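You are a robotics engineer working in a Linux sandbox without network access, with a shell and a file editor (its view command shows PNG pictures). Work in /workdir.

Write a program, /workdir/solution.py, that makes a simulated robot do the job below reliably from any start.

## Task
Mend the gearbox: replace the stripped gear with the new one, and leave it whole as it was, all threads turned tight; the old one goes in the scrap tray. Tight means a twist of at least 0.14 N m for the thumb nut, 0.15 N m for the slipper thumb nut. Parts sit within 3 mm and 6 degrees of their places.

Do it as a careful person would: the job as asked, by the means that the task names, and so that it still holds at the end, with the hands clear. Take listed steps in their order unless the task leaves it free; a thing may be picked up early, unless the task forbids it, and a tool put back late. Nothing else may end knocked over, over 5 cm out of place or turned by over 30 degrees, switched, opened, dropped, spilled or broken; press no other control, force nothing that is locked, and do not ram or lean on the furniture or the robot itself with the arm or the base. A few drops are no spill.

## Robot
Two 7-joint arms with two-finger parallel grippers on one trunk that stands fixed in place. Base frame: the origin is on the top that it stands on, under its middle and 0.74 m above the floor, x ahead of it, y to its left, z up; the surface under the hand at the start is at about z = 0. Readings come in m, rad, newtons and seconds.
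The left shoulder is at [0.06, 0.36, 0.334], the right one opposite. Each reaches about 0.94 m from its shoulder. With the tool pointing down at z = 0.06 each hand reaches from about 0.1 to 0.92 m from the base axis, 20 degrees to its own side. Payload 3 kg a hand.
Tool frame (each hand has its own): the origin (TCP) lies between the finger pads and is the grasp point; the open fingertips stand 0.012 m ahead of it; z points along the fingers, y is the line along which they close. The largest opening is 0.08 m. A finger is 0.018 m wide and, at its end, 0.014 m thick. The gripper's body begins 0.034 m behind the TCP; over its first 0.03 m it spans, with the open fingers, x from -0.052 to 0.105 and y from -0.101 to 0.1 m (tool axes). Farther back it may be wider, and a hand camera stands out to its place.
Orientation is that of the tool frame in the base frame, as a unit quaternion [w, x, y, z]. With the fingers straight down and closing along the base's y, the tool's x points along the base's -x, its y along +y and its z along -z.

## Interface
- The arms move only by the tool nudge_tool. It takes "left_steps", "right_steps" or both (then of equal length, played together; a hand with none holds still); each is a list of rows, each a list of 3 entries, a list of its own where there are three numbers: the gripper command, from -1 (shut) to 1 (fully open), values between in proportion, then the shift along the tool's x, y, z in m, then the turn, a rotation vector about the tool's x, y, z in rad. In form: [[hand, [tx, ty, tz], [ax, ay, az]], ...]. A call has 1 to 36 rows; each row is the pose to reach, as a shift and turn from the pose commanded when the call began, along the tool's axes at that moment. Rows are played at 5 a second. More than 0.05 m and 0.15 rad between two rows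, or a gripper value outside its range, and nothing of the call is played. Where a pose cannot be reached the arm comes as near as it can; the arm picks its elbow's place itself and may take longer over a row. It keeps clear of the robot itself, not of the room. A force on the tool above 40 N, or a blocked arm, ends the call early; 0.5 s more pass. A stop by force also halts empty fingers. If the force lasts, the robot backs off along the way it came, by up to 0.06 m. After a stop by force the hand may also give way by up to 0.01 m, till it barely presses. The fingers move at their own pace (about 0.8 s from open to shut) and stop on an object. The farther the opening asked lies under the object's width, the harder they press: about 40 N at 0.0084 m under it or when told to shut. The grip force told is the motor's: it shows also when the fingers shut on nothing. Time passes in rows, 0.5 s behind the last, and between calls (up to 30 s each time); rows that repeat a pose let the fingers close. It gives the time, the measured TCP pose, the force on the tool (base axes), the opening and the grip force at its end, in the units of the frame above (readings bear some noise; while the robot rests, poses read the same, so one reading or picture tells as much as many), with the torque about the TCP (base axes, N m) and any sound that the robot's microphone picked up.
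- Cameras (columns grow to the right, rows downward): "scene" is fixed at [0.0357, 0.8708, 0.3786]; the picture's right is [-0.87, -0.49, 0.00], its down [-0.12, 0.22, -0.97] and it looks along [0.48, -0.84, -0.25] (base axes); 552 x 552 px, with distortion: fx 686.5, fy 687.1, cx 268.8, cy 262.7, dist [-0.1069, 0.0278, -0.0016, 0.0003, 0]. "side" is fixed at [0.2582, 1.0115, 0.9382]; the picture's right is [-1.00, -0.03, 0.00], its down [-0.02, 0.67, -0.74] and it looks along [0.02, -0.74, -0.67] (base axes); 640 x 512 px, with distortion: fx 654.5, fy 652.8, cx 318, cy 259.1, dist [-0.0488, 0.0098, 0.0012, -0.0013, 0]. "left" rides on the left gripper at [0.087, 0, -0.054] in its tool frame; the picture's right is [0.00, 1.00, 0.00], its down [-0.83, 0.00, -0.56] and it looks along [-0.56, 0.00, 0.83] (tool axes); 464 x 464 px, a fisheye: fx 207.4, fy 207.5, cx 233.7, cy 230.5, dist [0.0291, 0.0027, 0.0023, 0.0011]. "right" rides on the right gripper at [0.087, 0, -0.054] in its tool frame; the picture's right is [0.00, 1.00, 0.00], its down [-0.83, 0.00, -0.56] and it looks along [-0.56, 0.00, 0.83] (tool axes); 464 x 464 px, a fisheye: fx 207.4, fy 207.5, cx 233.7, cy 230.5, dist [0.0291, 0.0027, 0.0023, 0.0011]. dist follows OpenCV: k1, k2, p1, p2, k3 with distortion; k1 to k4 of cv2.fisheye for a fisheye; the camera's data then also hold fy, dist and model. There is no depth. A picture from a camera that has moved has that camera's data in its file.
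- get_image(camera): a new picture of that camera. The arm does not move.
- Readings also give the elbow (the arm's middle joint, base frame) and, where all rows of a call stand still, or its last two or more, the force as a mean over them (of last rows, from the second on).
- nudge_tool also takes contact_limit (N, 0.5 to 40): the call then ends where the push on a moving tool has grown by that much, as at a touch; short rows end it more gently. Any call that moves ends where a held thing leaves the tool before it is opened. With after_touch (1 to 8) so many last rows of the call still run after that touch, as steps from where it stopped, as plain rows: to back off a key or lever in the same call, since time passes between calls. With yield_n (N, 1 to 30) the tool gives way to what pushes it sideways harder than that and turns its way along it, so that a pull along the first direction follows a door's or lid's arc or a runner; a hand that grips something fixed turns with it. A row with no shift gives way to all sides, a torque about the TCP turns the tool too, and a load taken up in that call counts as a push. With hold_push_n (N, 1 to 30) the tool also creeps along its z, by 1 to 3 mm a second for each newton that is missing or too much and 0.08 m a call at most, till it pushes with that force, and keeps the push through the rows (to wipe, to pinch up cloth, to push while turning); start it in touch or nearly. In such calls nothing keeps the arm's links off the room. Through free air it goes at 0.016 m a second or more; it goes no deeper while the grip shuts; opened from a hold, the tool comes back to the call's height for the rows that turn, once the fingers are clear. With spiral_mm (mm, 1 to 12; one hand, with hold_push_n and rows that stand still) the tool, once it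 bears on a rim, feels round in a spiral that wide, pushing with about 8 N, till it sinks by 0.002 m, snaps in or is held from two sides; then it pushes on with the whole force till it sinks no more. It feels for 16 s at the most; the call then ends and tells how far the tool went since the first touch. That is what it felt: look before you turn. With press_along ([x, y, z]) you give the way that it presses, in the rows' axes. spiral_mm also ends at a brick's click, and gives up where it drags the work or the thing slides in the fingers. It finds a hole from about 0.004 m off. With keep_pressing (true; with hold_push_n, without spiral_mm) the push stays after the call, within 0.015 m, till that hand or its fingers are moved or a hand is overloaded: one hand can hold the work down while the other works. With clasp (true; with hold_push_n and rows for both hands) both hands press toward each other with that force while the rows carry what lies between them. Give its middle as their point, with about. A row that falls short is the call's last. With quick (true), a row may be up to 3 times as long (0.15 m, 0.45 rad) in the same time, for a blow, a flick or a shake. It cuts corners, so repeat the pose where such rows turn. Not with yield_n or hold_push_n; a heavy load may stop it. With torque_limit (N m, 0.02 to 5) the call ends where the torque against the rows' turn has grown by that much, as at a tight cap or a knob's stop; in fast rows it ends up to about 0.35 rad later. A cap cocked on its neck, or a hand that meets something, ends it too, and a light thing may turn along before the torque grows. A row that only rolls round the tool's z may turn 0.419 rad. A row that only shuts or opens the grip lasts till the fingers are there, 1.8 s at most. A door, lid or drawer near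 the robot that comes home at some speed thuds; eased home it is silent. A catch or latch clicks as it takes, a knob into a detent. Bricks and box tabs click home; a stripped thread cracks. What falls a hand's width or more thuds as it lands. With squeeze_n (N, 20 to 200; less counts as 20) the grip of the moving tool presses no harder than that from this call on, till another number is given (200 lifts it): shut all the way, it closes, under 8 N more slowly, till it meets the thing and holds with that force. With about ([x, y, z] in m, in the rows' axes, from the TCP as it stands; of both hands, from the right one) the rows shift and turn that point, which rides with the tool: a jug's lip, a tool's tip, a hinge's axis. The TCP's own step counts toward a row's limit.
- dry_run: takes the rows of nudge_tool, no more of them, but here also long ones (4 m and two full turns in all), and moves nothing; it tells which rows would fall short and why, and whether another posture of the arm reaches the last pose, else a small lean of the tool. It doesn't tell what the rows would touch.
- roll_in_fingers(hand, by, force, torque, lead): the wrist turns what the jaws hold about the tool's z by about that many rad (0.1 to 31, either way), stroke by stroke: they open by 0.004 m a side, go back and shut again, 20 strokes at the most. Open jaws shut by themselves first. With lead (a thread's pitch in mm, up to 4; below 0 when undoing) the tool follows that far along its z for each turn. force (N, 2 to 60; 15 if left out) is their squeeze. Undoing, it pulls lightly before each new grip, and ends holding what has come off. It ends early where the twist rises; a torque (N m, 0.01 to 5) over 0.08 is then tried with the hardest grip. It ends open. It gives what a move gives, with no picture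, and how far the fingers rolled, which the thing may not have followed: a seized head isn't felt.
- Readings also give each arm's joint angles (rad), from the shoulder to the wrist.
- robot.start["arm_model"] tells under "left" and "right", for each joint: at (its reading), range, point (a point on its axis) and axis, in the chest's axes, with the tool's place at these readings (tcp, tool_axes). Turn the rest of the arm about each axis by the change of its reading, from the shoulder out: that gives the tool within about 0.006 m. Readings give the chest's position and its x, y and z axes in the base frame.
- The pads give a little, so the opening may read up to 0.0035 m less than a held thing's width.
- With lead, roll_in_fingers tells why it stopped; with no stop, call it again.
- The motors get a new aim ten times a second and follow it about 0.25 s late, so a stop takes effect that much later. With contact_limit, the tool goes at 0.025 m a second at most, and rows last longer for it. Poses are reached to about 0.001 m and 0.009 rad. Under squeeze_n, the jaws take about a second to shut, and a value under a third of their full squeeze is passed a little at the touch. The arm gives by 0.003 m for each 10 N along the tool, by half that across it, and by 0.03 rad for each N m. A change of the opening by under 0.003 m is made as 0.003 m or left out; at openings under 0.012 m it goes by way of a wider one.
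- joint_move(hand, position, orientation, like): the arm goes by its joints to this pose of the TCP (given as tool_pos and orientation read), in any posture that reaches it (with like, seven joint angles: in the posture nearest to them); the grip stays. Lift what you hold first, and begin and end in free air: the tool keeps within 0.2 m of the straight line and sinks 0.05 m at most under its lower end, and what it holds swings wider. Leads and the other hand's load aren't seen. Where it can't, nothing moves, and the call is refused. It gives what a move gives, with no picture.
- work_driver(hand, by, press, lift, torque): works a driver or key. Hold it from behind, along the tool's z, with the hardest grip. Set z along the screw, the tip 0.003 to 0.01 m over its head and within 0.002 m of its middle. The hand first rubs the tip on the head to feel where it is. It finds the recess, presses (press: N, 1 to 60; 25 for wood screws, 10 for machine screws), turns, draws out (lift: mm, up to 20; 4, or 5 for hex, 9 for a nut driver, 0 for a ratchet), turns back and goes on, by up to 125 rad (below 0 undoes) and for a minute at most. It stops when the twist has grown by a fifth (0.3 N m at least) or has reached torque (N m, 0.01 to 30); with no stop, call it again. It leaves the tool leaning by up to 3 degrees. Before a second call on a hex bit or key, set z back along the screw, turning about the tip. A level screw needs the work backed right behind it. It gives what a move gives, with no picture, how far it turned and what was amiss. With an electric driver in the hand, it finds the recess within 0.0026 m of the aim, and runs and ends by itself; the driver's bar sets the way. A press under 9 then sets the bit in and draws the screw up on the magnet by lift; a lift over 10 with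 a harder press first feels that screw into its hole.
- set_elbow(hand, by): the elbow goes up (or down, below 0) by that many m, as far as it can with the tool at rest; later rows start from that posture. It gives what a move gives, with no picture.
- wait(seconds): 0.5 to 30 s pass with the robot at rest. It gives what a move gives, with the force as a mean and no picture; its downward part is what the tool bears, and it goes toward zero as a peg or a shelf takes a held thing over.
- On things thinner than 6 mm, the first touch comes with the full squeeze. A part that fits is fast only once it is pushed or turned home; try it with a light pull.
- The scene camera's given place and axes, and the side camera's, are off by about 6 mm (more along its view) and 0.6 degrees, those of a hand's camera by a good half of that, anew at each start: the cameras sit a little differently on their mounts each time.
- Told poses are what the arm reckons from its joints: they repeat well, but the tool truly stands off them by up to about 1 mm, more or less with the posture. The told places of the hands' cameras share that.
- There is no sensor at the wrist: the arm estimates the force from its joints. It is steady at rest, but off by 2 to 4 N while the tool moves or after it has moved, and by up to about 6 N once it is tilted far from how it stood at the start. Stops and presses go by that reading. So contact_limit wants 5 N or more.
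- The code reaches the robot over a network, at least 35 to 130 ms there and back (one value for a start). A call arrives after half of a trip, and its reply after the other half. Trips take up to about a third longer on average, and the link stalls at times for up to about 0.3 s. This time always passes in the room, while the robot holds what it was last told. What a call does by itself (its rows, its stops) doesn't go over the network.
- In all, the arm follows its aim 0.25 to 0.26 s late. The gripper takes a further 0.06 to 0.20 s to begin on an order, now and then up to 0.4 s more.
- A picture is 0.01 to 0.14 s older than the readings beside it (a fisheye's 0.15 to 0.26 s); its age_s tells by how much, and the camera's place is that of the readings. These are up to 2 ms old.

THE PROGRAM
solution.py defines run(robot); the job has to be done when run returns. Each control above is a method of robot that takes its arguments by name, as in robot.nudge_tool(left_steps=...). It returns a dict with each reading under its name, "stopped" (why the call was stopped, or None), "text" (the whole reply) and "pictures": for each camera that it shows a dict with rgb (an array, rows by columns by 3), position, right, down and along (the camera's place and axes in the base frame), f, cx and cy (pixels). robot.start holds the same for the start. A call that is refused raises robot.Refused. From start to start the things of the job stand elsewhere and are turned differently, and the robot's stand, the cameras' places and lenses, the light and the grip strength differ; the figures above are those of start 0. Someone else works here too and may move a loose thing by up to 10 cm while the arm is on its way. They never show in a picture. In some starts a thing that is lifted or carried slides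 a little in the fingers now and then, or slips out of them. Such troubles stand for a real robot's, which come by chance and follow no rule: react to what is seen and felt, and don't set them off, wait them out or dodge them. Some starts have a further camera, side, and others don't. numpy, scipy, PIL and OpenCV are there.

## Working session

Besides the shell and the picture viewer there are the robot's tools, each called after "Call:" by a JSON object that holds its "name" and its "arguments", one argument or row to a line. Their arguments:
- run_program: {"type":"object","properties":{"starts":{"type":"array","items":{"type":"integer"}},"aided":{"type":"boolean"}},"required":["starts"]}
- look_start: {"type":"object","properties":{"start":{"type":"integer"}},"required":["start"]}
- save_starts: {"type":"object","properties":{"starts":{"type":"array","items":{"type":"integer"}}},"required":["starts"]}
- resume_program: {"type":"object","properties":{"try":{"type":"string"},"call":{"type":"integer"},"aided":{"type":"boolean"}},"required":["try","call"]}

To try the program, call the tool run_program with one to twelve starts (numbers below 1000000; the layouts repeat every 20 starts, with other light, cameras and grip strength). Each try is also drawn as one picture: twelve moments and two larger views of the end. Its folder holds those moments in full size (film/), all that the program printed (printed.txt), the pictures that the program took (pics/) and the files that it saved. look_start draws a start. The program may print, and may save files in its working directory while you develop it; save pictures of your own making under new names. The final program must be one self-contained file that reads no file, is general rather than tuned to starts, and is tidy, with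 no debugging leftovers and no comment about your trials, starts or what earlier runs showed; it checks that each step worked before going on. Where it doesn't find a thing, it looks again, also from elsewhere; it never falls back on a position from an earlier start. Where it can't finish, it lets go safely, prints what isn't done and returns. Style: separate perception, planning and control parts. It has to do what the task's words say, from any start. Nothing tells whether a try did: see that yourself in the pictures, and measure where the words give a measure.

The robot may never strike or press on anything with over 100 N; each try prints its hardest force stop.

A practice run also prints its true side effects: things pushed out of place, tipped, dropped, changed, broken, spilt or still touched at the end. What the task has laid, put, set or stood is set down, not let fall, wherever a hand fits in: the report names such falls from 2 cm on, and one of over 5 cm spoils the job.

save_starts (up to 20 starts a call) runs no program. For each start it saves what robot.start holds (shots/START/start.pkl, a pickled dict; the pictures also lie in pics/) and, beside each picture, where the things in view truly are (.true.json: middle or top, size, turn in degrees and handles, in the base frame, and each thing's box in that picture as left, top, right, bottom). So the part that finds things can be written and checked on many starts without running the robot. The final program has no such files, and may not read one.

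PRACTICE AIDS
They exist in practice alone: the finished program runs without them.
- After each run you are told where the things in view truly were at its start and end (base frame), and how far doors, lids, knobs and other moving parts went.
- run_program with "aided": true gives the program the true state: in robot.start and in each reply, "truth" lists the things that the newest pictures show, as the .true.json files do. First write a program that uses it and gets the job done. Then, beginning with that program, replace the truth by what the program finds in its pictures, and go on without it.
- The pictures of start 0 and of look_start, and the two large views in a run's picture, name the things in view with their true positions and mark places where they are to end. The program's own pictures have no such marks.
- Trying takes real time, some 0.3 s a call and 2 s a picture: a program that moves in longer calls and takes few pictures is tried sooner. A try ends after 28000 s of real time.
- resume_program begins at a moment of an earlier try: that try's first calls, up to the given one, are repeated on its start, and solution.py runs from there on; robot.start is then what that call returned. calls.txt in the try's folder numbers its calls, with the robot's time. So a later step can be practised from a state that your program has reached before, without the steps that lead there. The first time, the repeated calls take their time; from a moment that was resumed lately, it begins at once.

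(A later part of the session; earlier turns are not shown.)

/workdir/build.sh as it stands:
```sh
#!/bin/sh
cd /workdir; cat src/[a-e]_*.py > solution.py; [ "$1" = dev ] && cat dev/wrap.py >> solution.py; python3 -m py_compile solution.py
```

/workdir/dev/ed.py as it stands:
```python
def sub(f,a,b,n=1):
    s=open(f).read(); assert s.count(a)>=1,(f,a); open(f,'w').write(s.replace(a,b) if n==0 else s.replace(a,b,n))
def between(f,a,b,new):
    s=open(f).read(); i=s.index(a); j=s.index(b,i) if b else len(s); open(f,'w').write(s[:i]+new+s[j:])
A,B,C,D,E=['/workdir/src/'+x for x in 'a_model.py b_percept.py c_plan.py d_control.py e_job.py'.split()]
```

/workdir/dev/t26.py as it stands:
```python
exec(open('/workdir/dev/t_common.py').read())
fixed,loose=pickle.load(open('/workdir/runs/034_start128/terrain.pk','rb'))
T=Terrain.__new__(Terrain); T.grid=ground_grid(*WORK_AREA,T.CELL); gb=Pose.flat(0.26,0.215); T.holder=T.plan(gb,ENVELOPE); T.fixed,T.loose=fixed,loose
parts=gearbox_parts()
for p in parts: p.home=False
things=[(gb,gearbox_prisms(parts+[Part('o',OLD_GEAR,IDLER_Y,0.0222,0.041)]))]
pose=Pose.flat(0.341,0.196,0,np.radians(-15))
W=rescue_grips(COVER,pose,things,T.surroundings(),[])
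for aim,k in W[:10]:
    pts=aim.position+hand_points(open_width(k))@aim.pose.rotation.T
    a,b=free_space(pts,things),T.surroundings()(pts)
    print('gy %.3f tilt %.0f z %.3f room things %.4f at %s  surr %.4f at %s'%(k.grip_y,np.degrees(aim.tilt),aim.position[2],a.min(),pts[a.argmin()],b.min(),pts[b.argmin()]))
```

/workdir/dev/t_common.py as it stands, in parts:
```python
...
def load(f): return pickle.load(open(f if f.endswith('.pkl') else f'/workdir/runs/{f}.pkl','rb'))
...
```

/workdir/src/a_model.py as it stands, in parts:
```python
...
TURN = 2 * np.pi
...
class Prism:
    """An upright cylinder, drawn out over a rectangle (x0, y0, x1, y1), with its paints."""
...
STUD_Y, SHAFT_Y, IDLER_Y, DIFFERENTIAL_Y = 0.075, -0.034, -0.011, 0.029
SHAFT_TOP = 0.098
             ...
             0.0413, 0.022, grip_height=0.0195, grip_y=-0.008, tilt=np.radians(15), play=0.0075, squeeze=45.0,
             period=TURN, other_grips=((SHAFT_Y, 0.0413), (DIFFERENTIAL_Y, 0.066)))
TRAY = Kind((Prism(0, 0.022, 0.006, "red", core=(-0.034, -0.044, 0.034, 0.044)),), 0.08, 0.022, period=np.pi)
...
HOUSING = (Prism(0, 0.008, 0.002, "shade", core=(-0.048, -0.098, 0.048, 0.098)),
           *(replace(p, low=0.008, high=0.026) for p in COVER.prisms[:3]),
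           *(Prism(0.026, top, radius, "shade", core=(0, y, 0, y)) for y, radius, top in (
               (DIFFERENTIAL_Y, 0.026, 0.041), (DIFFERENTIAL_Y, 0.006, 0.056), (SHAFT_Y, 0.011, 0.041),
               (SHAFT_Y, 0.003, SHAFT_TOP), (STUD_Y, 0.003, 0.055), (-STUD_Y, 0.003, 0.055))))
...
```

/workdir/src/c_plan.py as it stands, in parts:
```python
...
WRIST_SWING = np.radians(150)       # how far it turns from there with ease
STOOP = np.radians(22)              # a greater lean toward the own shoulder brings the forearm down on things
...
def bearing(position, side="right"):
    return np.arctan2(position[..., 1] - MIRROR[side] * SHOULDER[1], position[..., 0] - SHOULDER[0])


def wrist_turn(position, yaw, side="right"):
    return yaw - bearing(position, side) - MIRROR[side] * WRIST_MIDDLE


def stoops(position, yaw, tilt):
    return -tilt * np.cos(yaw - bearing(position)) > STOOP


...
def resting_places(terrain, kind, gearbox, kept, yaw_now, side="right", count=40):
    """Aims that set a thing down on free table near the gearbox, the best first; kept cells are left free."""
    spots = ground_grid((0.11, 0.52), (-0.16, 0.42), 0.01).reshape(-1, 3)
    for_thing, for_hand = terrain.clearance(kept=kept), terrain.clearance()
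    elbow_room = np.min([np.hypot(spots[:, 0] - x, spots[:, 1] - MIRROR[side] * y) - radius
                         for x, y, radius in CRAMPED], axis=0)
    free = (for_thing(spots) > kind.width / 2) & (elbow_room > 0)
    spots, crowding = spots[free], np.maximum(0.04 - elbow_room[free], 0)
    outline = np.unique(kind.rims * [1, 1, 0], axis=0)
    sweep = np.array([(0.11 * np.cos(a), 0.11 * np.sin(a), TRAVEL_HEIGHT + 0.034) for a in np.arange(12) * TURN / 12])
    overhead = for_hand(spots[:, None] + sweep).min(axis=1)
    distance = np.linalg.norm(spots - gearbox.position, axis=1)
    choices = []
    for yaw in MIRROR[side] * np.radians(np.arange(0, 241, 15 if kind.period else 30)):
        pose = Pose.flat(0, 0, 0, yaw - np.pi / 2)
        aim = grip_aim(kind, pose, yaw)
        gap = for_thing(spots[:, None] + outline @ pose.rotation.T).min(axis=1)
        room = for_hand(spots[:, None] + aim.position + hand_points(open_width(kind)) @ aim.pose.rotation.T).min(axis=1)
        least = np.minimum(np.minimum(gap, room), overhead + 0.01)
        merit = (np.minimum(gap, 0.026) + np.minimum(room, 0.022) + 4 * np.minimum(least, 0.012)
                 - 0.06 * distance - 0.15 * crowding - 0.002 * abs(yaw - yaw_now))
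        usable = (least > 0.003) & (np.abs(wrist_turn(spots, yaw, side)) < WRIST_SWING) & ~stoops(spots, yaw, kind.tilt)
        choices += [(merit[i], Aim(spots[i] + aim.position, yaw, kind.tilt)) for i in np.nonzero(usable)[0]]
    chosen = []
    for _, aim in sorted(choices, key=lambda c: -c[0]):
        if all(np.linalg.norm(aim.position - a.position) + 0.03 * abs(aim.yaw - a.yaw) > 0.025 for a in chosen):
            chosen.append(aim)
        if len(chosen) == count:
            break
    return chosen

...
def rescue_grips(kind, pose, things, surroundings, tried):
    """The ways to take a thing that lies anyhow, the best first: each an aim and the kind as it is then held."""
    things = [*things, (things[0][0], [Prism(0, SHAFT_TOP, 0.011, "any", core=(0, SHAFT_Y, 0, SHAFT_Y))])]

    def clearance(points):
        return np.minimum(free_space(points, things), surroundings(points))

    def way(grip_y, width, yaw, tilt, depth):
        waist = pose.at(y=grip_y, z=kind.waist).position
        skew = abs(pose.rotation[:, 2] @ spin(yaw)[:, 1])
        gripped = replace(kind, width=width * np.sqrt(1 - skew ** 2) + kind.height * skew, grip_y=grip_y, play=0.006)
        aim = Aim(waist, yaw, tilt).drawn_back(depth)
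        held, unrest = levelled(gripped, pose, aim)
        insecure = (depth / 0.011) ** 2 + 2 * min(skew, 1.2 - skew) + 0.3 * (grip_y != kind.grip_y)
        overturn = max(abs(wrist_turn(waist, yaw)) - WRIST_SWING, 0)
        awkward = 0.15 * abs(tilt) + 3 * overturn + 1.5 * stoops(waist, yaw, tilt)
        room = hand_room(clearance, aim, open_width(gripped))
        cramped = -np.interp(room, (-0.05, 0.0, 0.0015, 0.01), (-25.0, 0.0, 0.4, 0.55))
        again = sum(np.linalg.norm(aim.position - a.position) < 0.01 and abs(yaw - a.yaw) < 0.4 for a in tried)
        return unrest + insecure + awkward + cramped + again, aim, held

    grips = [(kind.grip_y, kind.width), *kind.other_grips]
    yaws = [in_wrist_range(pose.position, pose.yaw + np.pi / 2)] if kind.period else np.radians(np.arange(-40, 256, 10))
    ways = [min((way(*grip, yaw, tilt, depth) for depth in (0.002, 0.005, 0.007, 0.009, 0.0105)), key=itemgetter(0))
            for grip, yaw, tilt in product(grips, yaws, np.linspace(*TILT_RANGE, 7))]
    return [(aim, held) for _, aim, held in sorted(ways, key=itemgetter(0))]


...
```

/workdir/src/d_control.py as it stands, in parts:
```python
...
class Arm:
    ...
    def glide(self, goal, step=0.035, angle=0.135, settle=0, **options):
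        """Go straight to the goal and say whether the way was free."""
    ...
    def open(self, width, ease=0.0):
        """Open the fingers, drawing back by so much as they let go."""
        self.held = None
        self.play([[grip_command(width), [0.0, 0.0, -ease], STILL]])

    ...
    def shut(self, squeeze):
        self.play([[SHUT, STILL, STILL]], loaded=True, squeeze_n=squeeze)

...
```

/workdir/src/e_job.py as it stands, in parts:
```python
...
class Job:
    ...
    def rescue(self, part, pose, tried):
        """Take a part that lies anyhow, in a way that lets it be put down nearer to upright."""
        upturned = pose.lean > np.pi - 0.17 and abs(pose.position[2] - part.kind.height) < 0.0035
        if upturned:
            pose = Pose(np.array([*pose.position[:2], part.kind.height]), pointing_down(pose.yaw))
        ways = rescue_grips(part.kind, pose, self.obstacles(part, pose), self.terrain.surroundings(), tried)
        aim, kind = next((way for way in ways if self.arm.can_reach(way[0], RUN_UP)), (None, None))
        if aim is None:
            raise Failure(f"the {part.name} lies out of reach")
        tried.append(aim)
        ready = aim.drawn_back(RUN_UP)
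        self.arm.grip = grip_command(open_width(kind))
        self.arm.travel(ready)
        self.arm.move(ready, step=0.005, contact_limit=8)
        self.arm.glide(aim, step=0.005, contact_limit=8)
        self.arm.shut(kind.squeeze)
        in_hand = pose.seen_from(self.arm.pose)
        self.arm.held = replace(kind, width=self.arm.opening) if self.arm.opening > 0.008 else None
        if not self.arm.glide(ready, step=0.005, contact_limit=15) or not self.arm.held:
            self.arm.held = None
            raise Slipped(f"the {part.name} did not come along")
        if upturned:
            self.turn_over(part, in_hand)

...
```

```bash
cd /workdir && cat > dev/ch2.py <<'EOF'
import sys; sys.path.insert(0,'dev')
from ed import *
sub(A,'''             period=TURN, other_grips=((SHAFT_Y, 0.0413), (DIFFERENTIAL_Y, 0.066)))''',
'''             period=TURN, other_grips=((SHAFT_Y, 0.0413), (DIFFERENTIAL_Y, 0.066), (-0.068, 0.022), (0.073, 0.022)))''')
sub(C,'''def stoops(position, yaw, tilt):
    return -tilt * np.cos(yaw - bearing(position)) > STOOP
''','''def stoop(position, yaw, tilt):
    """How far the hand leans toward its own shoulder."""
    return -tilt * np.cos(yaw - bearing(position))
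''')
sub(C,'''    spots, crowding = spots[free], np.maximum(0.04 - elbow_room[free], 0)
''','''    spots, elbow_room = spots[free], elbow_room[free]
    crowding = np.maximum(0.04 - elbow_room, 0)
''')
sub(C,'''        usable = (least > 0.003) & (np.abs(wrist_turn(spots, yaw, side)) < WRIST_SWING) & ~stoops(spots, yaw, kind.tilt)
''','''        usable = ((least > 0.003) & (np.abs(wrist_turn(spots, yaw, side)) < WRIST_SWING)
                  & (stoop(spots, yaw, kind.tilt) < np.minimum(STOOP, elbow_room / 0.2)))
''')
sub(C,'1.5 * stoops(waist, yaw, tilt)','1.5 * (stoop(waist, yaw, tilt) > STOOP)')
sub(C,'0.3 * (grip_y != kind.grip_y)','8 * abs(grip_y - kind.grip_y)')
sub(C,'''    things = [*things, (things[0][0], [Prism(0, SHAFT_TOP, 0.011, "any", core=(0, SHAFT_Y, 0, SHAFT_Y))])]
''','''    posts = [replace(p, radius=0.011) for p in HOUSING if p.high > 0.05]        # thin enough to pass between the hand's points
    things = [*things, (things[0][0], posts)]
''')
sub(C,'''    posts = [replace(p, radius=0.011) for p in HOUSING if p.high > 0.05]        # thin enough to pass between the hand's points
''','''    # The posts are thickened, so that they cannot pass between the hand's points.
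    posts = [replace(p, radius=0.011) for p in HOUSING if p.high > 0.05]
''')
sub(E,'''        self.arm.glide(aim, step=0.005, contact_limit=8)
        self.arm.shut(kind.squeeze)''','''        self.arm.glide(aim, step=0.0025, contact_limit=8)
        self.arm.shut(kind.squeeze)''')
EOF
python3 dev/ch2.py && ./build.sh && python3 dev/lint.py && python3 dev/t26.py | head -4; sed -n 1,40p dev/t19.py | cut -c1-200
```

```text
unused def run 1741
long lines >120: 0 max 120
gy -0.068 tilt -20 z 0.019 room things -0.0020 at [0.3051 0.1275 0.0051]  surr 0.0060 at [0.4218 0.1111 0.0593]
gy -0.068 tilt -9 z 0.016 room things -0.0020 at [0.296  0.148  0.0055]  surr -0.0060 at [0.4243 0.1204 0.0532]
gy -0.068 tilt 2 z 0.020 room things -0.0003 at [0.3093 0.1433 0.0077]  surr -0.0100 at [0.4263 0.1279 0.0533]
gy -0.068 tilt 13 z 0.013 room things -0.0020 at [ 0.2952  0.1447 -0.0007]  surr -0.0140 at [0.4278 0.1337 0.0412]
exec(open('/workdir/dev/t_drop.py').read())
G=Pose.flat(0.26,0.165); T=terrain_of(dict(dir='/workdir/runs/025_start109'),G); things=[(G,gearbox_prisms([]))]
k=SPRING; P=Pose.flat(0.056,-0.015).turned(np.pi/2*spin(np.radians(80))[:,0],k.waist)
S=T.surroundings()
for a,h in rescue_grips(k,P,things,S,[])[:14]: print(np.degrees([a.yaw,a.tilt,h.tilt]).round(),'room %.0f'%(1e3*hand_room(S,a,0.027)))
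grid([terrain_image(T)],1,s=4)
```

```bash
cd /workdir && ./build.sh && mkdir -p keep/src_035 && cp src/*.py keep/src_035/ && cp solution.py keep/solution_035.py && grep -c "_log" solution.py
```

```text
0
```

Call:
{"name": "run_program", "arguments": {
  "starts": [200,201,202,203,204,205,206,207,208,209,210,211]
}}

```text
start 200: the program ran to its end; ended at 967 s after 513 calls; force stops 0; side effects: none; picture: runs/035_start200/film.png
truly, at the start (base frame, m): differential gear middle [0.31, 0.194, 0.034], turned -90.0 degrees; new gear middle [0.335, 0.323, 0.009], turned 172.0 degrees; gear cover middle [0.31, 0.165, 0.037], turned -90.0 degrees; slipper spur gear middle [0.31, 0.131, 0.062], turned -90.0 degrees; pressure plate middle [0.31, 0.131, 0.071], turned -90.0 degrees; slipper spring middle [0.31, 0.131, 0.083], turned -90.0 degrees; thumb nut middle [0.31, 0.24, 0.055], turned -90.0 degrees; thumb nut middle [0.31, 0.09, 0.055], turned -90.0 degrees; slipper thumb nut middle [0.31, 0.131, 0.097], turned -90.0 degrees; scrap tray top [0.359, -0.05, 0.004], turned 129.0 degrees; gearbox leaflet middle [0.594, 0.204, 0.133], turned -85.0 degrees; orange t-shirt middle [0.601, 0.59, 0.039], its own corners (two of the hem, then the upper outer ends) [[0.682, 0.585, 0.006], [0.606, 0.567, 0.005], [0.585, 0.688, 0.005], [0.662, 0.517, 0.007]], the middle of its top edge [0.511, 0.643, 0.005], 17% lying open; red lead middle [0.425, -0.194, 0.003]; red plug middle [0.447, -0.27, 0.006], turned -179.0 degrees; laundry tub middle [0.61, 0.6, 0.045], turned -90.0 degrees; scrap tray middle [0.359, -0.05, 0.011], turned 129.0 degrees
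truly, at the end (base frame, m): differential gear middle [0.31, 0.194, 0.034], turned -90.0 degrees; new gear middle [0.31, 0.154, 0.031], turned -162.0 degrees; gear cover middle [0.31, 0.165, 0.037], turned -90.0 degrees; slipper spur gear middle [0.31, 0.131, 0.062], turned -76.0 degrees; pressure plate middle [0.31, 0.131, 0.071], turned -105.0 degrees; slipper spring middle [0.31, 0.129, 0.083], turned -89.0 degrees; thumb nut middle [0.31, 0.24, 0.055], turned 81.0 degrees; thumb nut middle [0.31, 0.09, 0.055], turned -61.0 degrees; slipper thumb nut middle [0.31, 0.131, 0.097], turned 10.0 degrees; stripped gear middle [0.359, -0.051, 0.013], turned -121.0 degrees; scrap tray top [0.359, -0.05, 0.004], turned 129.0 degrees; scrap tray middle [0.359, -0.05, 0.011], turned 129.0 degrees; black lead middle [0.335, -0.194, 0.003]; red lead middle [0.425, -0.194, 0.003]; white lead middle [0.245, -0.194, 0.003]; black plug middle [0.357, -0.27, 0.006], turned -179.0 degrees
The gearbox is mended and the stripped gear is in the scrap tray.

start 201: the program ran to its end; ended at 1076 s after 572 calls; force stops 0; side effects: none; picture: runs/035_start201/film.png
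truly, at the start (base frame, m): differential gear middle [0.31, 0.294, 0.034], turned -90.0 degrees; new gear middle [0.17, 0.014, 0.009], turned -155.0 degrees; gear cover middle [0.31, 0.265, 0.037], turned -90.0 degrees; slipper spur gear middle [0.31, 0.231, 0.062], turned -90.0 degrees; pressure plate middle [0.31, 0.231, 0.071], turned -90.0 degrees; slipper spring middle [0.31, 0.231, 0.083], turned -90.0 degrees; thumb nut middle [0.31, 0.34, 0.055], turned -90.0 degrees; thumb nut middle [0.31, 0.19, 0.055], turned -90.0 degrees; slipper thumb nut middle [0.31, 0.231, 0.097], turned -90.0 degrees; scrap tray top [0.159, 0.178, 0.004], turned 112.0 degrees; gearbox leaflet middle [0.53, 0.287, 0.133], turned -86.0 degrees; red lead middle [0.425, -0.094, 0.003]; red plug middle [0.447, -0.17, 0.006], turned -179.0 degrees; black lead middle [0.335, -0.094, 0.003]; red plug middle [0.403, -0.17, 0.006], turned -179.0 degrees; black plug middle [0.357, -0.17, 0.006], turned -179.0 degrees
truly, at the end (base frame, m): differential gear middle [0.31, 0.294, 0.034], turned -90.0 degrees; new gear middle [0.31, 0.254, 0.031], turned -102.0 degrees; gear cover middle [0.31, 0.265, 0.037], turned -90.0 degrees; slipper spur gear middle [0.31, 0.231, 0.062], turned -90.0 degrees; pressure plate middle [0.31, 0.231, 0.071], turned -93.0 degrees; slipper spring middle [0.31, 0.229, 0.083], turned -89.0 degrees; thumb nut middle [0.31, 0.34, 0.055], turned -120.0 degrees; thumb nut middle [0.31, 0.19, 0.055], turned -90.0 degrees; slipper thumb nut middle [0.31, 0.231, 0.097], turned 82.0 degrees; stripped gear middle [0.158, 0.179, 0.013], turned -158.0 degrees; scrap tray top [0.159, 0.178, 0.004], turned 112.0 degrees; scrap tray middle [0.159, 0.178, 0.011], turned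 112.0 degrees; white lead middle [0.245, -0.094, 0.003]; black lead middle [0.335, -0.094, 0.003]; gearbox leaflet middle [0.53, 0.287, 0.133], turned -86.0 degrees; white plug middle [0.223, -0.168, 0.006], turned -137.0 degrees
The gearbox is mended and the stripped gear is in the scrap tray.

start 202: the program ran to its end; ended at 909 s after 489 calls; force stops 0; side effects: none; picture: runs/035_start202/film.png
truly, at the start (base frame, m): differential gear middle [0.31, 0.194, 0.034], turned -90.0 degrees; new gear middle [0.373, 0.014, 0.009], turned -7.0 degrees; gear cover middle [0.31, 0.165, 0.037], turned -90.0 degrees; inner slipper plate middle [0.31, 0.131, 0.053], turned -90.0 degrees; slipper spur gear middle [0.31, 0.131, 0.062], turned -90.0 degrees; pressure plate middle [0.31, 0.131, 0.071], turned -90.0 degrees; slipper spring middle [0.31, 0.131, 0.083], turned -90.0 degrees; thumb nut middle [0.31, 0.24, 0.055], turned -90.0 degrees; thumb nut middle [0.31, 0.09, 0.055], turned -90.0 degrees; slipper thumb nut middle [0.31, 0.131, 0.097], turned -90.0 degrees; scrap tray top [0.126, 0.023, 0.004], turned -165.0 degrees; gearbox leaflet middle [0.565, 0.112, 0.133], turned -85.0 degrees; red lead middle [0.425, -0.194, 0.003]; orange t-shirt middle [0.601, 0.59, 0.039], its own corners (two of the hem, then the upper outer ends) [[0.682, 0.585, 0.006], [0.606, 0.567, 0.005], [0.585, 0.688, 0.005], [0.662, 0.517, 0.007]], the middle of its top edge [0.511, 0.643, 0.005], 17% lying open; laundry tub middle [0.61, 0.6, 0.045], turned -90.0 degrees; red plug middle [0.447, -0.27, 0.006], turned -179.0 degrees
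truly, at the end (base frame, m): differential gear middle [0.31, 0.194, 0.034], turned -90.0 degrees; new gear middle [0.31, 0.154, 0.031], turned -51.0 degrees; gear cover middle [0.31, 0.165, 0.037], turned -90.0 degrees; inner slipper plate middle [0.31, 0.131, 0.053], turned -105.0 degrees; slipper spur gear middle [0.31, 0.131, 0.062], turned -90.0 degrees; pressure plate middle [0.31, 0.131, 0.071], turned -90.0 degrees; slipper spring middle [0.311, 0.129, 0.083], turned -90.0 degrees; thumb nut middle [0.31, 0.24, 0.055], turned 98.0 degrees; thumb nut middle [0.31, 0.09, 0.055], turned -76.0 degrees; slipper thumb nut middle [0.31, 0.131, 0.097], turned 68.0 degrees; stripped gear middle [0.125, 0.023, 0.013], turned -95.0 degrees; scrap tray top [0.126, 0.023, 0.004], turned -165.0 degrees; scrap tray middle [0.126, 0.023, 0.011], turned -165.0 degrees; white lead middle [0.245, -0.194, 0.003]; black lead middle [0.335, -0.194, 0.003]; white plug middle [0.223, -0.268, 0.006], turned -137.0 degrees
The gearbox is mended and the stripped gear is in the scrap tray.

start 203: the program ran to its end; ended at 1108 s after 588 calls; force stops 0; side effects: none; picture: runs/035_start203/film.png
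truly, at the start (base frame, m): differential gear middle [0.31, 0.194, 0.034], turned -90.0 degrees; new gear middle [0.248, 0.193, 0.009], turned -81.0 degrees; gear cover middle [0.31, 0.165, 0.037], turned -90.0 degrees; inner slipper plate middle [0.31, 0.131, 0.053], turned -90.0 degrees; slipper spur gear middle [0.31, 0.131, 0.062], turned -90.0 degrees; pressure plate middle [0.31, 0.131, 0.071], turned -90.0 degrees; slipper spring middle [0.31, 0.131, 0.083], turned -90.0 degrees; thumb nut middle [0.31, 0.24, 0.055], turned -90.0 degrees; thumb nut middle [0.31, 0.09, 0.055], turned -90.0 degrees; slipper thumb nut middle [0.31, 0.131, 0.097], turned -90.0 degrees; scrap tray top [0.373, -0.002, 0.004], turned 39.0 degrees; gearbox leaflet middle [0.586, 0.159, 0.133], turned -90.0 degrees; scrap tray middle [0.373, -0.002, 0.011], turned 39.0 degrees; orange t-shirt middle [0.601, 0.59, 0.039], its own corners (two of the hem, then the upper outer ends) [[0.682, 0.585, 0.006], [0.606, 0.567, 0.005], [0.585, 0.688, 0.005], [0.662, 0.517, 0.007]], the middle of its top edge [0.511, 0.643, 0.005], 17% lying open; red lead middle [0.425, -0.194, 0.003]
truly, at the end (base frame, m): differential gear middle [0.31, 0.194, 0.034], turned -90.0 degrees; new gear middle [0.31, 0.154, 0.031], turned -167.0 degrees; gear cover middle [0.31, 0.165, 0.037], turned -90.0 degrees; inner slipper plate middle [0.31, 0.131, 0.053], turned -99.0 degrees; slipper spur gear middle [0.31, 0.131, 0.062], turned -84.0 degrees; pressure plate middle [0.31, 0.131, 0.071], turned 77.0 degrees; slipper spring middle [0.31, 0.129, 0.083], turned -87.0 degrees; thumb nut middle [0.31, 0.24, 0.055], turned -21.0 degrees; thumb nut middle [0.31, 0.09, 0.055], turned -79.0 degrees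; slipper thumb nut middle [0.31, 0.131, 0.097], turned 123.0 degrees; stripped gear middle [0.372, -0.002, 0.013], turned -71.0 degrees; scrap tray top [0.373, -0.002, 0.004], turned 39.0 degrees; scrap tray middle [0.373, -0.002, 0.011], turned 39.0 degrees; black lead middle [0.335, -0.194, 0.003]; red lead middle [0.425, -0.194, 0.003]; gearbox leaflet middle [0.586, 0.159, 0.133], turned -90.0 degrees
The gearbox is mended and the stripped gear is in the scrap tray.

start 204: the program ran to its end; ended at 1016 s after 527 calls; force stops 0; side effects: none; picture: runs/035_start204/film.png
truly, at the start (base frame, m): differential gear middle [0.31, 0.194, 0.034], turned -90.0 degrees; new gear middle [0.334, -0.125, 0.009], turned -105.0 degrees; gear cover middle [0.31, 0.165, 0.037], turned -90.0 degrees; inner slipper plate middle [0.31, 0.131, 0.053], turned -90.0 degrees; slipper spur gear middle [0.31, 0.131, 0.062], turned -90.0 degrees; pressure plate middle [0.31, 0.131, 0.071], turned -90.0 degrees; slipper spring middle [0.31, 0.131, 0.083], turned -90.0 degrees; thumb nut middle [0.31, 0.24, 0.055], turned -90.0 degrees; thumb nut middle [0.31, 0.09, 0.055], turned -90.0 degrees; slipper thumb nut middle [0.31, 0.131, 0.097], turned -90.0 degrees; scrap tray top [0.156, 0.082, 0.004], turned -75.0 degrees; gearbox leaflet middle [0.494, 0.112, 0.133], turned -89.0 degrees; orange t-shirt middle [0.601, 0.59, 0.039], its own corners (two of the hem, then the upper outer ends) [[0.682, 0.585, 0.006], [0.606, 0.567, 0.005], [0.585, 0.688, 0.005], [0.662, 0.517, 0.007]], the middle of its top edge [0.511, 0.643, 0.005], 17% lying open; laundry tub middle [0.61, 0.6, 0.045], turned -90.0 degrees; red lead middle [0.425, -0.194, 0.003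]; black lead middle [0.335, -0.194, 0.003]
truly, at the end (base frame, m): differential gear middle [0.31, 0.194, 0.034], turned -90.0 degrees; new gear middle [0.31, 0.154, 0.031], turned -30.0 degrees; gear cover middle [0.31, 0.165, 0.037], turned -90.0 degrees; inner slipper plate middle [0.31, 0.131, 0.053], turned -87.0 degrees; slipper spur gear middle [0.31, 0.131, 0.062], turned -104.0 degrees; pressure plate middle [0.31, 0.131, 0.071], turned -75.0 degrees; slipper spring middle [0.311, 0.13, 0.083], turned -104.0 degrees; thumb nut middle [0.31, 0.24, 0.055], turned -7.0 degrees; thumb nut middle [0.31, 0.09, 0.055], turned -64.0 degrees; slipper thumb nut middle [0.31, 0.131, 0.097], turned 48.0 degrees; stripped gear middle [0.155, 0.082, 0.013], turned -165.0 degrees; scrap tray top [0.156, 0.082, 0.004], turned -75.0 degrees; scrap tray middle [0.156, 0.082, 0.011], turned -75.0 degrees; gearbox leaflet middle [0.494, 0.112, 0.133], turned -89.0 degrees; white lead middle [0.245, -0.194, 0.003]; black lead middle [0.335, -0.194, 0.003]
The gearbox is mended and the stripped gear is in the scrap tray.

start 205: the program ran to its end; ended at 922 s after 474 calls; force stops 0; side effects: none; picture: runs/035_start205/film.png
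truly, at the start (base frame, m): differential gear middle [0.31, 0.194, 0.034], turned -90.0 degrees; new gear middle [0.153, -0.083, 0.009], turned 113.0 degrees; gear cover middle [0.31, 0.165, 0.037], turned -90.0 degrees; slipper spur gear middle [0.31, 0.131, 0.062], turned -90.0 degrees; pressure plate middle [0.31, 0.131, 0.071], turned -90.0 degrees; slipper spring middle [0.31, 0.131, 0.083], turned -90.0 degrees; thumb nut middle [0.31, 0.24, 0.055], turned -90.0 degrees; thumb nut middle [0.31, 0.09, 0.055], turned -90.0 degrees; slipper thumb nut middle [0.31, 0.131, 0.097], turned -90.0 degrees; scrap tray top [0.164, 0.103, 0.004], turned -21.0 degrees; gearbox leaflet middle [0.546, 0.109, 0.133], turned -90.0 degrees; orange t-shirt middle [0.601, 0.59, 0.039], its own corners (two of the hem, then the upper outer ends) [[0.681, 0.586, 0.006], [0.606, 0.567, 0.005], [0.584, 0.689, 0.005], [0.662, 0.517, 0.007]], the middle of its top edge [0.511, 0.643, 0.005], 17% lying open; laundry tub middle [0.61, 0.6, 0.045], turned -90.0 degrees; red lead middle [0.425, -0.194, 0.003]; black lead middle [0.335, -0.194, 0.003]; red plug middle [0.447, -0.27, 0.006], turned -179.0 degrees
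truly, at the end (base frame, m): differential gear middle [0.31, 0.194, 0.034], turned -90.0 degrees; new gear middle [0.31, 0.154, 0.031], turned 113.0 degrees; gear cover middle [0.31, 0.165, 0.037], turned -90.0 degrees; slipper spur gear middle [0.31, 0.131, 0.062], turned -97.0 degrees; pressure plate middle [0.31, 0.131, 0.071], turned -90.0 degrees; slipper spring middle [0.31, 0.13, 0.083], turned -90.0 degrees; thumb nut middle [0.31, 0.24, 0.055], turned 157.0 degrees; thumb nut middle [0.31, 0.09, 0.055], turned -71.0 degrees; slipper thumb nut middle [0.31, 0.131, 0.097], turned 128.0 degrees; stripped gear middle [0.164, 0.104, 0.013], turned -92.0 degrees; scrap tray top [0.164, 0.103, 0.004], turned -21.0 degrees; scrap tray middle [0.164, 0.103, 0.011], turned -21.0 degrees; white lead middle [0.245, -0.194, 0.003]; gearbox leaflet middle [0.546, 0.109, 0.133], turned -90.0 degrees; black lead middle [0.335, -0.194, 0.003]; white plug middle [0.223, -0.268, 0.006], turned -137.0 degrees
The gearbox is mended and the stripped gear is in the scrap tray.

start 206: the program ran to its end; ended at 950 s after 499 calls; force stops 0; side effects: none; picture: runs/035_start206/film.png
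truly, at the start (base frame, m): differential gear middle [0.31, 0.194, 0.034], turned -90.0 degrees; new gear middle [0.193, -0.02, 0.009], turned 63.0 degrees; gear cover middle [0.31, 0.165, 0.037], turned -90.0 degrees; inner slipper plate middle [0.31, 0.131, 0.053], turned -90.0 degrees; slipper spur gear middle [0.31, 0.131, 0.062], turned -90.0 degrees; pressure plate middle [0.31, 0.131, 0.071], turned -90.0 degrees; slipper spring middle [0.31, 0.131, 0.083], turned -90.0 degrees; thumb nut middle [0.31, 0.24, 0.055], turned -90.0 degrees; thumb nut middle [0.31, 0.09, 0.055], turned -90.0 degrees; slipper thumb nut middle [0.31, 0.131, 0.097], turned -90.0 degrees; scrap tray top [0.313, -0.042, 0.004], turned 115.0 degrees; gearbox leaflet middle [0.581, 0.099, 0.133], turned -94.0 degrees; orange t-shirt middle [0.601, 0.59, 0.039], its own corners (two of the hem, then the upper outer ends) [[0.681, 0.586, 0.006], [0.606, 0.567, 0.005], [0.584, 0.689, 0.005], [0.662, 0.517, 0.007]], the middle of its top edge [0.511, 0.643, 0.005], 17% lying open; scrap tray middle [0.313, -0.042, 0.011], turned 115.0 degrees; laundry tub middle [0.61, 0.6, 0.045], turned -90.0 degrees; red lead middle [0.425, -0.194, 0.003]
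truly, at the end (base frame, m): differential gear middle [0.31, 0.194, 0.034], turned -90.0 degrees; new gear middle [0.31, 0.154, 0.031], turned 77.0 degrees; gear cover middle [0.31, 0.165, 0.037], turned -90.0 degrees; inner slipper plate middle [0.31, 0.131, 0.053], turned -104.0 degrees; slipper spur gear middle [0.31, 0.132, 0.062], turned -135.0 degrees; pressure plate middle [0.31, 0.131, 0.071], turned -89.0 degrees; slipper spring middle [0.309, 0.13, 0.083], turned -105.0 degrees; thumb nut middle [0.31, 0.24, 0.055], turned 86.0 degrees; thumb nut middle [0.31, 0.09, 0.055], turned -50.0 degrees; slipper thumb nut middle [0.31, 0.131, 0.097], turned 119.0 degrees; stripped gear middle [0.313, -0.042, 0.013], turned -135.0 degrees; scrap tray top [0.313, -0.042, 0.004], turned 115.0 degrees; scrap tray middle [0.313, -0.042, 0.011], turned 115.0 degrees; black lead middle [0.335, -0.194, 0.003]; white lead middle [0.245, -0.194, 0.003]; red lead middle [0.425, -0.194, 0.003]
The gearbox is mended and the stripped gear is in the scrap tray.

start 207: the program ran to its end; ended at 931 s after 497 calls; force stops 0; side effects: none; picture: runs/035_start207/film.png
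truly, at the start (base frame, m): differential gear middle [0.31, 0.244, 0.034], turned -90.0 degrees; new gear middle [0.291, -0.124, 0.009], turned -76.0 degrees; gear cover middle [0.31, 0.215, 0.037], turned -90.0 degrees; inner slipper plate middle [0.31, 0.181, 0.053], turned -90.0 degrees; slipper spur gear middle [0.31, 0.181, 0.062], turned -90.0 degrees; pressure plate middle [0.31, 0.181, 0.071], turned -90.0 degrees; slipper spring middle [0.31, 0.181, 0.083], turned -90.0 degrees; thumb nut middle [0.31, 0.29, 0.055], turned -90.0 degrees; thumb nut middle [0.31, 0.14, 0.055], turned -90.0 degrees; slipper thumb nut middle [0.31, 0.181, 0.097], turned -90.0 degrees; scrap tray top [0.301, 0.0, 0.004], turned -25.0 degrees; gearbox leaflet middle [0.609, 0.267, 0.133], turned -91.0 degrees; scrap tray middle [0.301, 0.0, 0.011], turned -25.0 degrees; red lead middle [0.425, -0.144, 0.003]; orange t-shirt middle [0.601, 0.64, 0.039], its own corners (two of the hem, then the upper outer ends) [[0.681, 0.636, 0.006], [0.606, 0.617, 0.005], [0.584, 0.739, 0.005], [0.662, 0.567, 0.007]], the middle of its top edge [0.511, 0.693, 0.005], 17% lying open; laundry tub middle [0.61, 0.65, 0.045], turned -90.0 degrees
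truly, at the end (base frame, m): differential gear middle [0.31, 0.244, 0.034], turned -90.0 degrees; new gear middle [0.31, 0.204, 0.031], turned 15.0 degrees; gear cover middle [0.31, 0.215, 0.037], turned -90.0 degrees; inner slipper plate middle [0.31, 0.181, 0.053], turned -105.0 degrees; slipper spur gear middle [0.31, 0.181, 0.062], turned -90.0 degrees; pressure plate middle [0.31, 0.181, 0.071], turned 135.0 degrees; slipper spring middle [0.31, 0.18, 0.083], turned -90.0 degrees; thumb nut middle [0.31, 0.29, 0.055], turned -26.0 degrees; thumb nut middle [0.31, 0.14, 0.055], turned -89.0 degrees; slipper thumb nut middle [0.31, 0.181, 0.097], turned 124.0 degrees; stripped gear middle [0.3, 0.0, 0.013], turned -95.0 degrees; scrap tray top [0.301, 0.0, 0.004], turned -25.0 degrees; scrap tray middle [0.301, 0.0, 0.011], turned -25.0 degrees; black lead middle [0.335, -0.144, 0.003]; white lead middle [0.245, -0.144, 0.003]; red lead middle [0.425, -0.144, 0.003]
The gearbox is mended and the stripped gear is in the scrap tray.

start 208: the program ran to its end; ended at 977 s after 507 calls; force stops 0; side effects: none; picture: runs/035_start208/film.png
truly, at the start (base frame, m): differential gear middle [0.26, 0.244, 0.034], turned -90.0 degrees; new gear middle [0.089, 0.166, 0.009], turned -137.0 degrees; gear cover middle [0.26, 0.215, 0.037], turned -90.0 degrees; slipper spur gear middle [0.26, 0.181, 0.062], turned -90.0 degrees; pressure plate middle [0.26, 0.181, 0.071], turned -90.0 degrees; slipper spring middle [0.26, 0.181, 0.083], turned -90.0 degrees; thumb nut middle [0.26, 0.29, 0.055], turned -90.0 degrees; thumb nut middle [0.26, 0.14, 0.055], turned -90.0 degrees; slipper thumb nut middle [0.26, 0.181, 0.097], turned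 -90.0 degrees; scrap tray top [0.239, -0.023, 0.004], turned 41.0 degrees; gearbox leaflet middle [0.502, 0.165, 0.133], turned -75.0 degrees; orange t-shirt middle [0.551, 0.64, 0.039], its own corners (two of the hem, then the upper outer ends) [[0.631, 0.636, 0.006], [0.556, 0.617, 0.005], [0.534, 0.739, 0.005], [0.612, 0.567, 0.007]], the middle of its top edge [0.461, 0.693, 0.005], 17% lying open; laundry tub middle [0.56, 0.65, 0.045], turned -90.0 degrees; red lead middle [0.375, -0.144, 0.003]
truly, at the end (base frame, m): differential gear middle [0.26, 0.244, 0.034], turned -90.0 degrees; new gear middle [0.26, 0.204, 0.031], turned -136.0 degrees; gear cover middle [0.26, 0.215, 0.037], turned -90.0 degrees; slipper spur gear middle [0.26, 0.181, 0.062], turned -90.0 degrees; pressure plate middle [0.26, 0.181, 0.071], turned -105.0 degrees; slipper spring middle [0.261, 0.18, 0.083], turned -90.0 degrees; thumb nut middle [0.26, 0.29, 0.055], turned 23.0 degrees; thumb nut middle [0.26, 0.14, 0.055], turned -95.0 degrees; slipper thumb nut middle [0.26, 0.181, 0.097], turned 113.0 degrees; stripped gear middle [0.24, -0.023, 0.013], turned -69.0 degrees; scrap tray top [0.239, -0.023, 0.004], turned 41.0 degrees; scrap tray middle [0.239, -0.023, 0.011], turned 41.0 degrees; white lead middle [0.195, -0.144, 0.003]; black lead middle [0.285, -0.144, 0.003]; red lead middle [0.375, -0.144, 0.003]; white plug middle [0.217, -0.218, 0.006], turned -148.0 degrees
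The gearbox is mended and the stripped gear is in the scrap tray.

start 209: the program ran to its end; ended at 1083 s after 588 calls; force stops 0; side effects: none; picture: runs/035_start209/film.png
truly, at the start (base frame, m): differential gear middle [0.26, 0.194, 0.034], turned -90.0 degrees; new gear middle [0.204, 0.003, 0.009], turned 83.0 degrees; gear cover middle [0.26, 0.165, 0.037], turned -90.0 degrees; inner slipper plate middle [0.26, 0.131, 0.053], turned -90.0 degrees; slipper spur gear middle [0.26, 0.131, 0.062], turned -90.0 degrees; pressure plate middle [0.26, 0.131, 0.071], turned -90.0 degrees; slipper spring middle [0.26, 0.131, 0.083], turned -90.0 degrees; thumb nut middle [0.26, 0.24, 0.055], turned -90.0 degrees; thumb nut middle [0.26, 0.09, 0.055], turned -90.0 degrees; slipper thumb nut middle [0.26, 0.131, 0.097], turned -90.0 degrees; scrap tray top [0.096, 0.164, 0.004], turned 64.0 degrees; orange t-shirt middle [0.551, 0.59, 0.039], its own corners (two of the hem, then the upper outer ends) [[0.631, 0.586, 0.006], [0.556, 0.567, 0.005], [0.534, 0.689, 0.005], [0.612, 0.517, 0.007]], the middle of its top edge [0.461, 0.643, 0.005], 17% lying open; gearbox leaflet middle [0.516, 0.19, 0.133], turned -86.0 degrees; laundry tub middle [0.56, 0.6, 0.045], turned -90.0 degrees
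truly, at the end (base frame, m): differential gear middle [0.26, 0.194, 0.034], turned -90.0 degrees; new gear middle [0.26, 0.154, 0.031], turned 113.0 degrees; gear cover middle [0.26, 0.165, 0.037], turned -90.0 degrees; inner slipper plate middle [0.26, 0.131, 0.053], turned 119.0 degrees; slipper spur gear middle [0.26, 0.131, 0.062], turned -90.0 degrees; pressure plate middle [0.26, 0.131, 0.071], turned -90.0 degrees; slipper spring middle [0.26, 0.129, 0.083], turned -37.0 degrees; thumb nut middle [0.26, 0.24, 0.055], turned 106.0 degrees; thumb nut middle [0.26, 0.09, 0.055], turned -76.0 degrees; slipper thumb nut middle [0.26, 0.131, 0.097], turned -141.0 degrees; stripped gear middle [0.096, 0.164, 0.013], turned 175.0 degrees; scrap tray top [0.096, 0.164, 0.004], turned 64.0 degrees; scrap tray middle [0.096, 0.164, 0.011], turned 64.0 degrees; white lead middle [0.195, -0.194, 0.003]; gearbox leaflet middle [0.516, 0.19, 0.133], turned -86.0 degrees
The gearbox is mended and the stripped gear is in the scrap tray.

start 210: the program ran to its end; ended at 931 s after 512 calls; force stops 0; side effects: none; picture: runs/035_start210/film.png
truly, at the start (base frame, m): differential gear middle [0.31, 0.244, 0.034], turned -90.0 degrees; new gear middle [0.199, 0.076, 0.009], turned -8.0 degrees; gear cover middle [0.31, 0.215, 0.037], turned -90.0 degrees; slipper spur gear middle [0.31, 0.181, 0.062], turned -90.0 degrees; pressure plate middle [0.31, 0.181, 0.071], turned -90.0 degrees; slipper spring middle [0.31, 0.181, 0.083], turned -90.0 degrees; thumb nut middle [0.31, 0.29, 0.055], turned -90.0 degrees; thumb nut middle [0.31, 0.14, 0.055], turned -90.0 degrees; slipper thumb nut middle [0.31, 0.181, 0.097], turned -90.0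 degrees; scrap tray top [0.369, -0.019, 0.004], turned 96.0 degrees; gearbox leaflet middle [0.609, 0.206, 0.133], turned -91.0 degrees; scrap tray middle [0.369, -0.019, 0.011], turned 96.0 degrees; red lead middle [0.425, -0.144, 0.003]; orange t-shirt middle [0.601, 0.64, 0.039], its own corners (two of the hem, then the upper outer ends) [[0.681, 0.636, 0.006], [0.606, 0.617, 0.005], [0.584, 0.739, 0.005], [0.662, 0.567, 0.007]], the middle of its top edge [0.511, 0.693, 0.005], 17% lying open; black lead middle [0.335, -0.144, 0.003]; red plug middle [0.447, -0.22, 0.006], turned -179.0 degrees
truly, at the end (base frame, m): differential gear middle [0.31, 0.244, 0.034], turned -90.0 degrees; new gear middle [0.31, 0.204, 0.031], turned 82.0 degrees; gear cover middle [0.31, 0.215, 0.037], turned -90.0 degrees; slipper spur gear middle [0.31, 0.181, 0.062], turned -90.0 degrees; pressure plate middle [0.31, 0.181, 0.071], turned -60.0 degrees; slipper spring middle [0.311, 0.18, 0.083], turned -90.0 degrees; thumb nut middle [0.31, 0.29, 0.055], turned -28.0 degrees; thumb nut middle [0.31, 0.14, 0.055], turned 45.0 degrees; slipper thumb nut middle [0.31, 0.181, 0.097], turned -176.0 degrees; stripped gear middle [0.37, -0.018, 0.013], turned -154.0 degrees; scrap tray top [0.369, -0.019, 0.004], turned 96.0 degrees; scrap tray middle [0.369, -0.019, 0.011], turned 96.0 degrees; black lead middle [0.335, -0.144, 0.003]; red lead middle [0.425, -0.144, 0.003]; white lead middle [0.245, -0.144, 0.003]; black plug middle [0.357, -0.22, 0.006], turned -179.0 degrees
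The gearbox is mended and the stripped gear is in the scrap tray.

start 211: the program ran to its end; ended at 1155 s after 624 calls; force stops 0; side effects: none; picture: runs/035_start211/film.png
truly, at the start (base frame, m): differential gear middle [0.31, 0.194, 0.034], turned -90.0 degrees; new gear middle [0.424, 0.211, 0.009], turned 83.0 degrees; gear cover middle [0.31, 0.165, 0.037], turned -90.0 degrees; slipper spur gear middle [0.31, 0.131, 0.062], turned -90.0 degrees; pressure plate middle [0.31, 0.131, 0.071], turned -90.0 degrees; slipper spring middle [0.31, 0.131, 0.083], turned -90.0 degrees; thumb nut middle [0.31, 0.24, 0.055], turned -90.0 degrees; thumb nut middle [0.31, 0.09, 0.055], turned -90.0 degrees; slipper thumb nut middle [0.31, 0.131, 0.097], turned -90.0 degrees; scrap tray top [0.403, -0.061, 0.004], turned 172.0 degrees; gearbox leaflet middle [0.595, 0.132, 0.133], turned -93.0 degrees; orange t-shirt middle [0.601, 0.59, 0.039], its own corners (two of the hem, then the upper outer ends) [[0.681, 0.586, 0.006], [0.606, 0.567, 0.005], [0.584, 0.689, 0.005], [0.662, 0.517, 0.007]], the middle of its top edge [0.511, 0.643, 0.005], 17% lying open; laundry tub middle [0.61, 0.6, 0.045], turned -90.0 degrees; scrap tray middle [0.403, -0.061, 0.011], turned 172.0 degrees; red lead middle [0.425, -0.194, 0.003]; red plug middle [0.447, -0.27, 0.006], turned -179.0 degrees
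truly, at the end (base frame, m): differential gear middle [0.31, 0.194, 0.034], turned -90.0 degrees; new gear middle [0.31, 0.154, 0.031], turned -152.0 degrees; gear cover middle [0.31, 0.165, 0.037], turned -90.0 degrees; slipper spur gear middle [0.31, 0.131, 0.062], turned -95.0 degrees; pressure plate middle [0.31, 0.131, 0.071], turned -89.0 degrees; slipper spring middle [0.31, 0.129, 0.083], turned -68.0 degrees; thumb nut middle [0.31, 0.24, 0.055], turned 86.0 degrees; thumb nut middle [0.31, 0.09, 0.055], turned 42.0 degrees; slipper thumb nut middle [0.31, 0.131, 0.097], turned 110.0 degrees; stripped gear middle [0.404, -0.062, 0.013], turned -118.0 degrees; scrap tray top [0.403, -0.061, 0.004], turned 172.0 degrees; scrap tray middle [0.403, -0.061, 0.011], turned 172.0 degrees; red lead middle [0.425, -0.194, 0.003]; black lead middle [0.335, -0.194, 0.003]; red plug middle [0.403, -0.27, 0.006], turned -179.0 degrees; white lead middle [0.245, -0.194, 0.003]
The gearbox is mended and the stripped gear is in the scrap tray.
```

```bash
cd /workdir; ls runs/035_start211 runs/035_start211/film | head -30; sed -n 60,75p runs/035_start211/calls.txt | cut -c1-220; python3 - <<'EOF'
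import pickle,glob,numpy as np
out=[]
for run in sorted(glob.glob('/workdir/runs/03[2-4]_start*')+glob.glob('/workdir/runs/02[158]_start*')):
    fs=sorted(glob.glob(run+'/p[0-9]*.pkl'))[-6:]; best=None
    for f in fs:
        T={t['name']:t for t in pickle.load(open(f,'rb')).get('truth') or [] if 'centre' in t}
        if 'slipper spring' in T and 'slipper thumb nut' in T and T['slipper thumb nut']['centre'][2]>0.09:
            best=(np.round(1e3*(np.array(T['slipper spring']['centre'])-T['slipper thumb nut']['centre']),1),T['slipper spring'].get('tilt'))
    if best: print(run[-12:],best,round(float(np.hypot(*best[0][:2])),1))
EOF
```

```text
runs/035_start211:
calls.txt
film
film.png
pics
printed.txt
solution.py

runs/035_start211/film:
00_0s.png
01_43s.png
02_83s.png
03_124s.png
04_172s.png
05_248s.png
06_386s.png
07_549s.png
08_726s.png
09_851s.png
10_997s.png
11_1155s.png
60 117.5 s nudge_tool
61 117.7 s dry_run
62 120.2 s nudge_tool
63 121.0 s nudge_tool
64 122.6 s nudge_tool
65 124.4 s nudge_tool
66 126.7 s nudge_tool
67 127.5 s nudge_tool
68 128.1 s dry_run
69 128.2 s dry_run
70 130.1 s nudge_tool
71 130.2 s get_image
72 131.7 s nudge_tool
73 133.7 s nudge_tool
74 135.0 s nudge_tool
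75 136.5 s nudge_tool
/021_start12 (array([  0.,  -2., -14.]), 0) 2.0
/021_start13 (array([  0.,  -1., -14.]), 0) 1.0
s/021_start6 (array([  0.,  -1., -14.]), 0) 1.0
s/021_start8 (array([  1.,  -1., -14.]), 0) 1.4
025_start110 (array([  0.,  -1., -14.]), 0) 1.0
025_start114 (array([  1.,  -2., -14.]), 0) 2.2
025_start115 (array([  1.,  -1., -14.]), 0) 1.4
028_start109 (array([  1.,  -1., -14.]), 0) 1.4
028_start116 (array([  0.,  -1., -14.]), 0) 1.0
028_start118 (array([ -1.,   1., -14.]), 0) 1.4
032_start100 (array([  0.,  -2., -14.]), 0) 2.0
032_start101 (array([  0.,  -1., -14.]), 0) 1.0
032_start103 (array([  0.,  -2., -14.]), 0) 2.0
032_start105 (array([  0.,  -1., -14.]), 0) 1.0
032_start107 (array([  0.,  -1., -14.]), 0) 1.0
032_start111 (array([  0.,  -2., -14.]), 0) 2.0
032_start117 (array([  0.,  -1., -14.]), 0) 1.0
032_start119 (array([  1.,  -1., -14.]), 0) 1.4
033_start122 (array([101., -20., -44.]), 0) 103.0
033_start124 (array([ 71., 140., -44.]), 0) 157.0
033_start133 (array([  1.,  -1., -14.]), 0) 1.4
034_start126 (array([  0.,   0., -14.]), 0) 0.0
034_start130 (array([  1.,   1., -14.]), 0) 1.4
034_start132 (array([  0.,   1., -14.]), 0) 1.0
```

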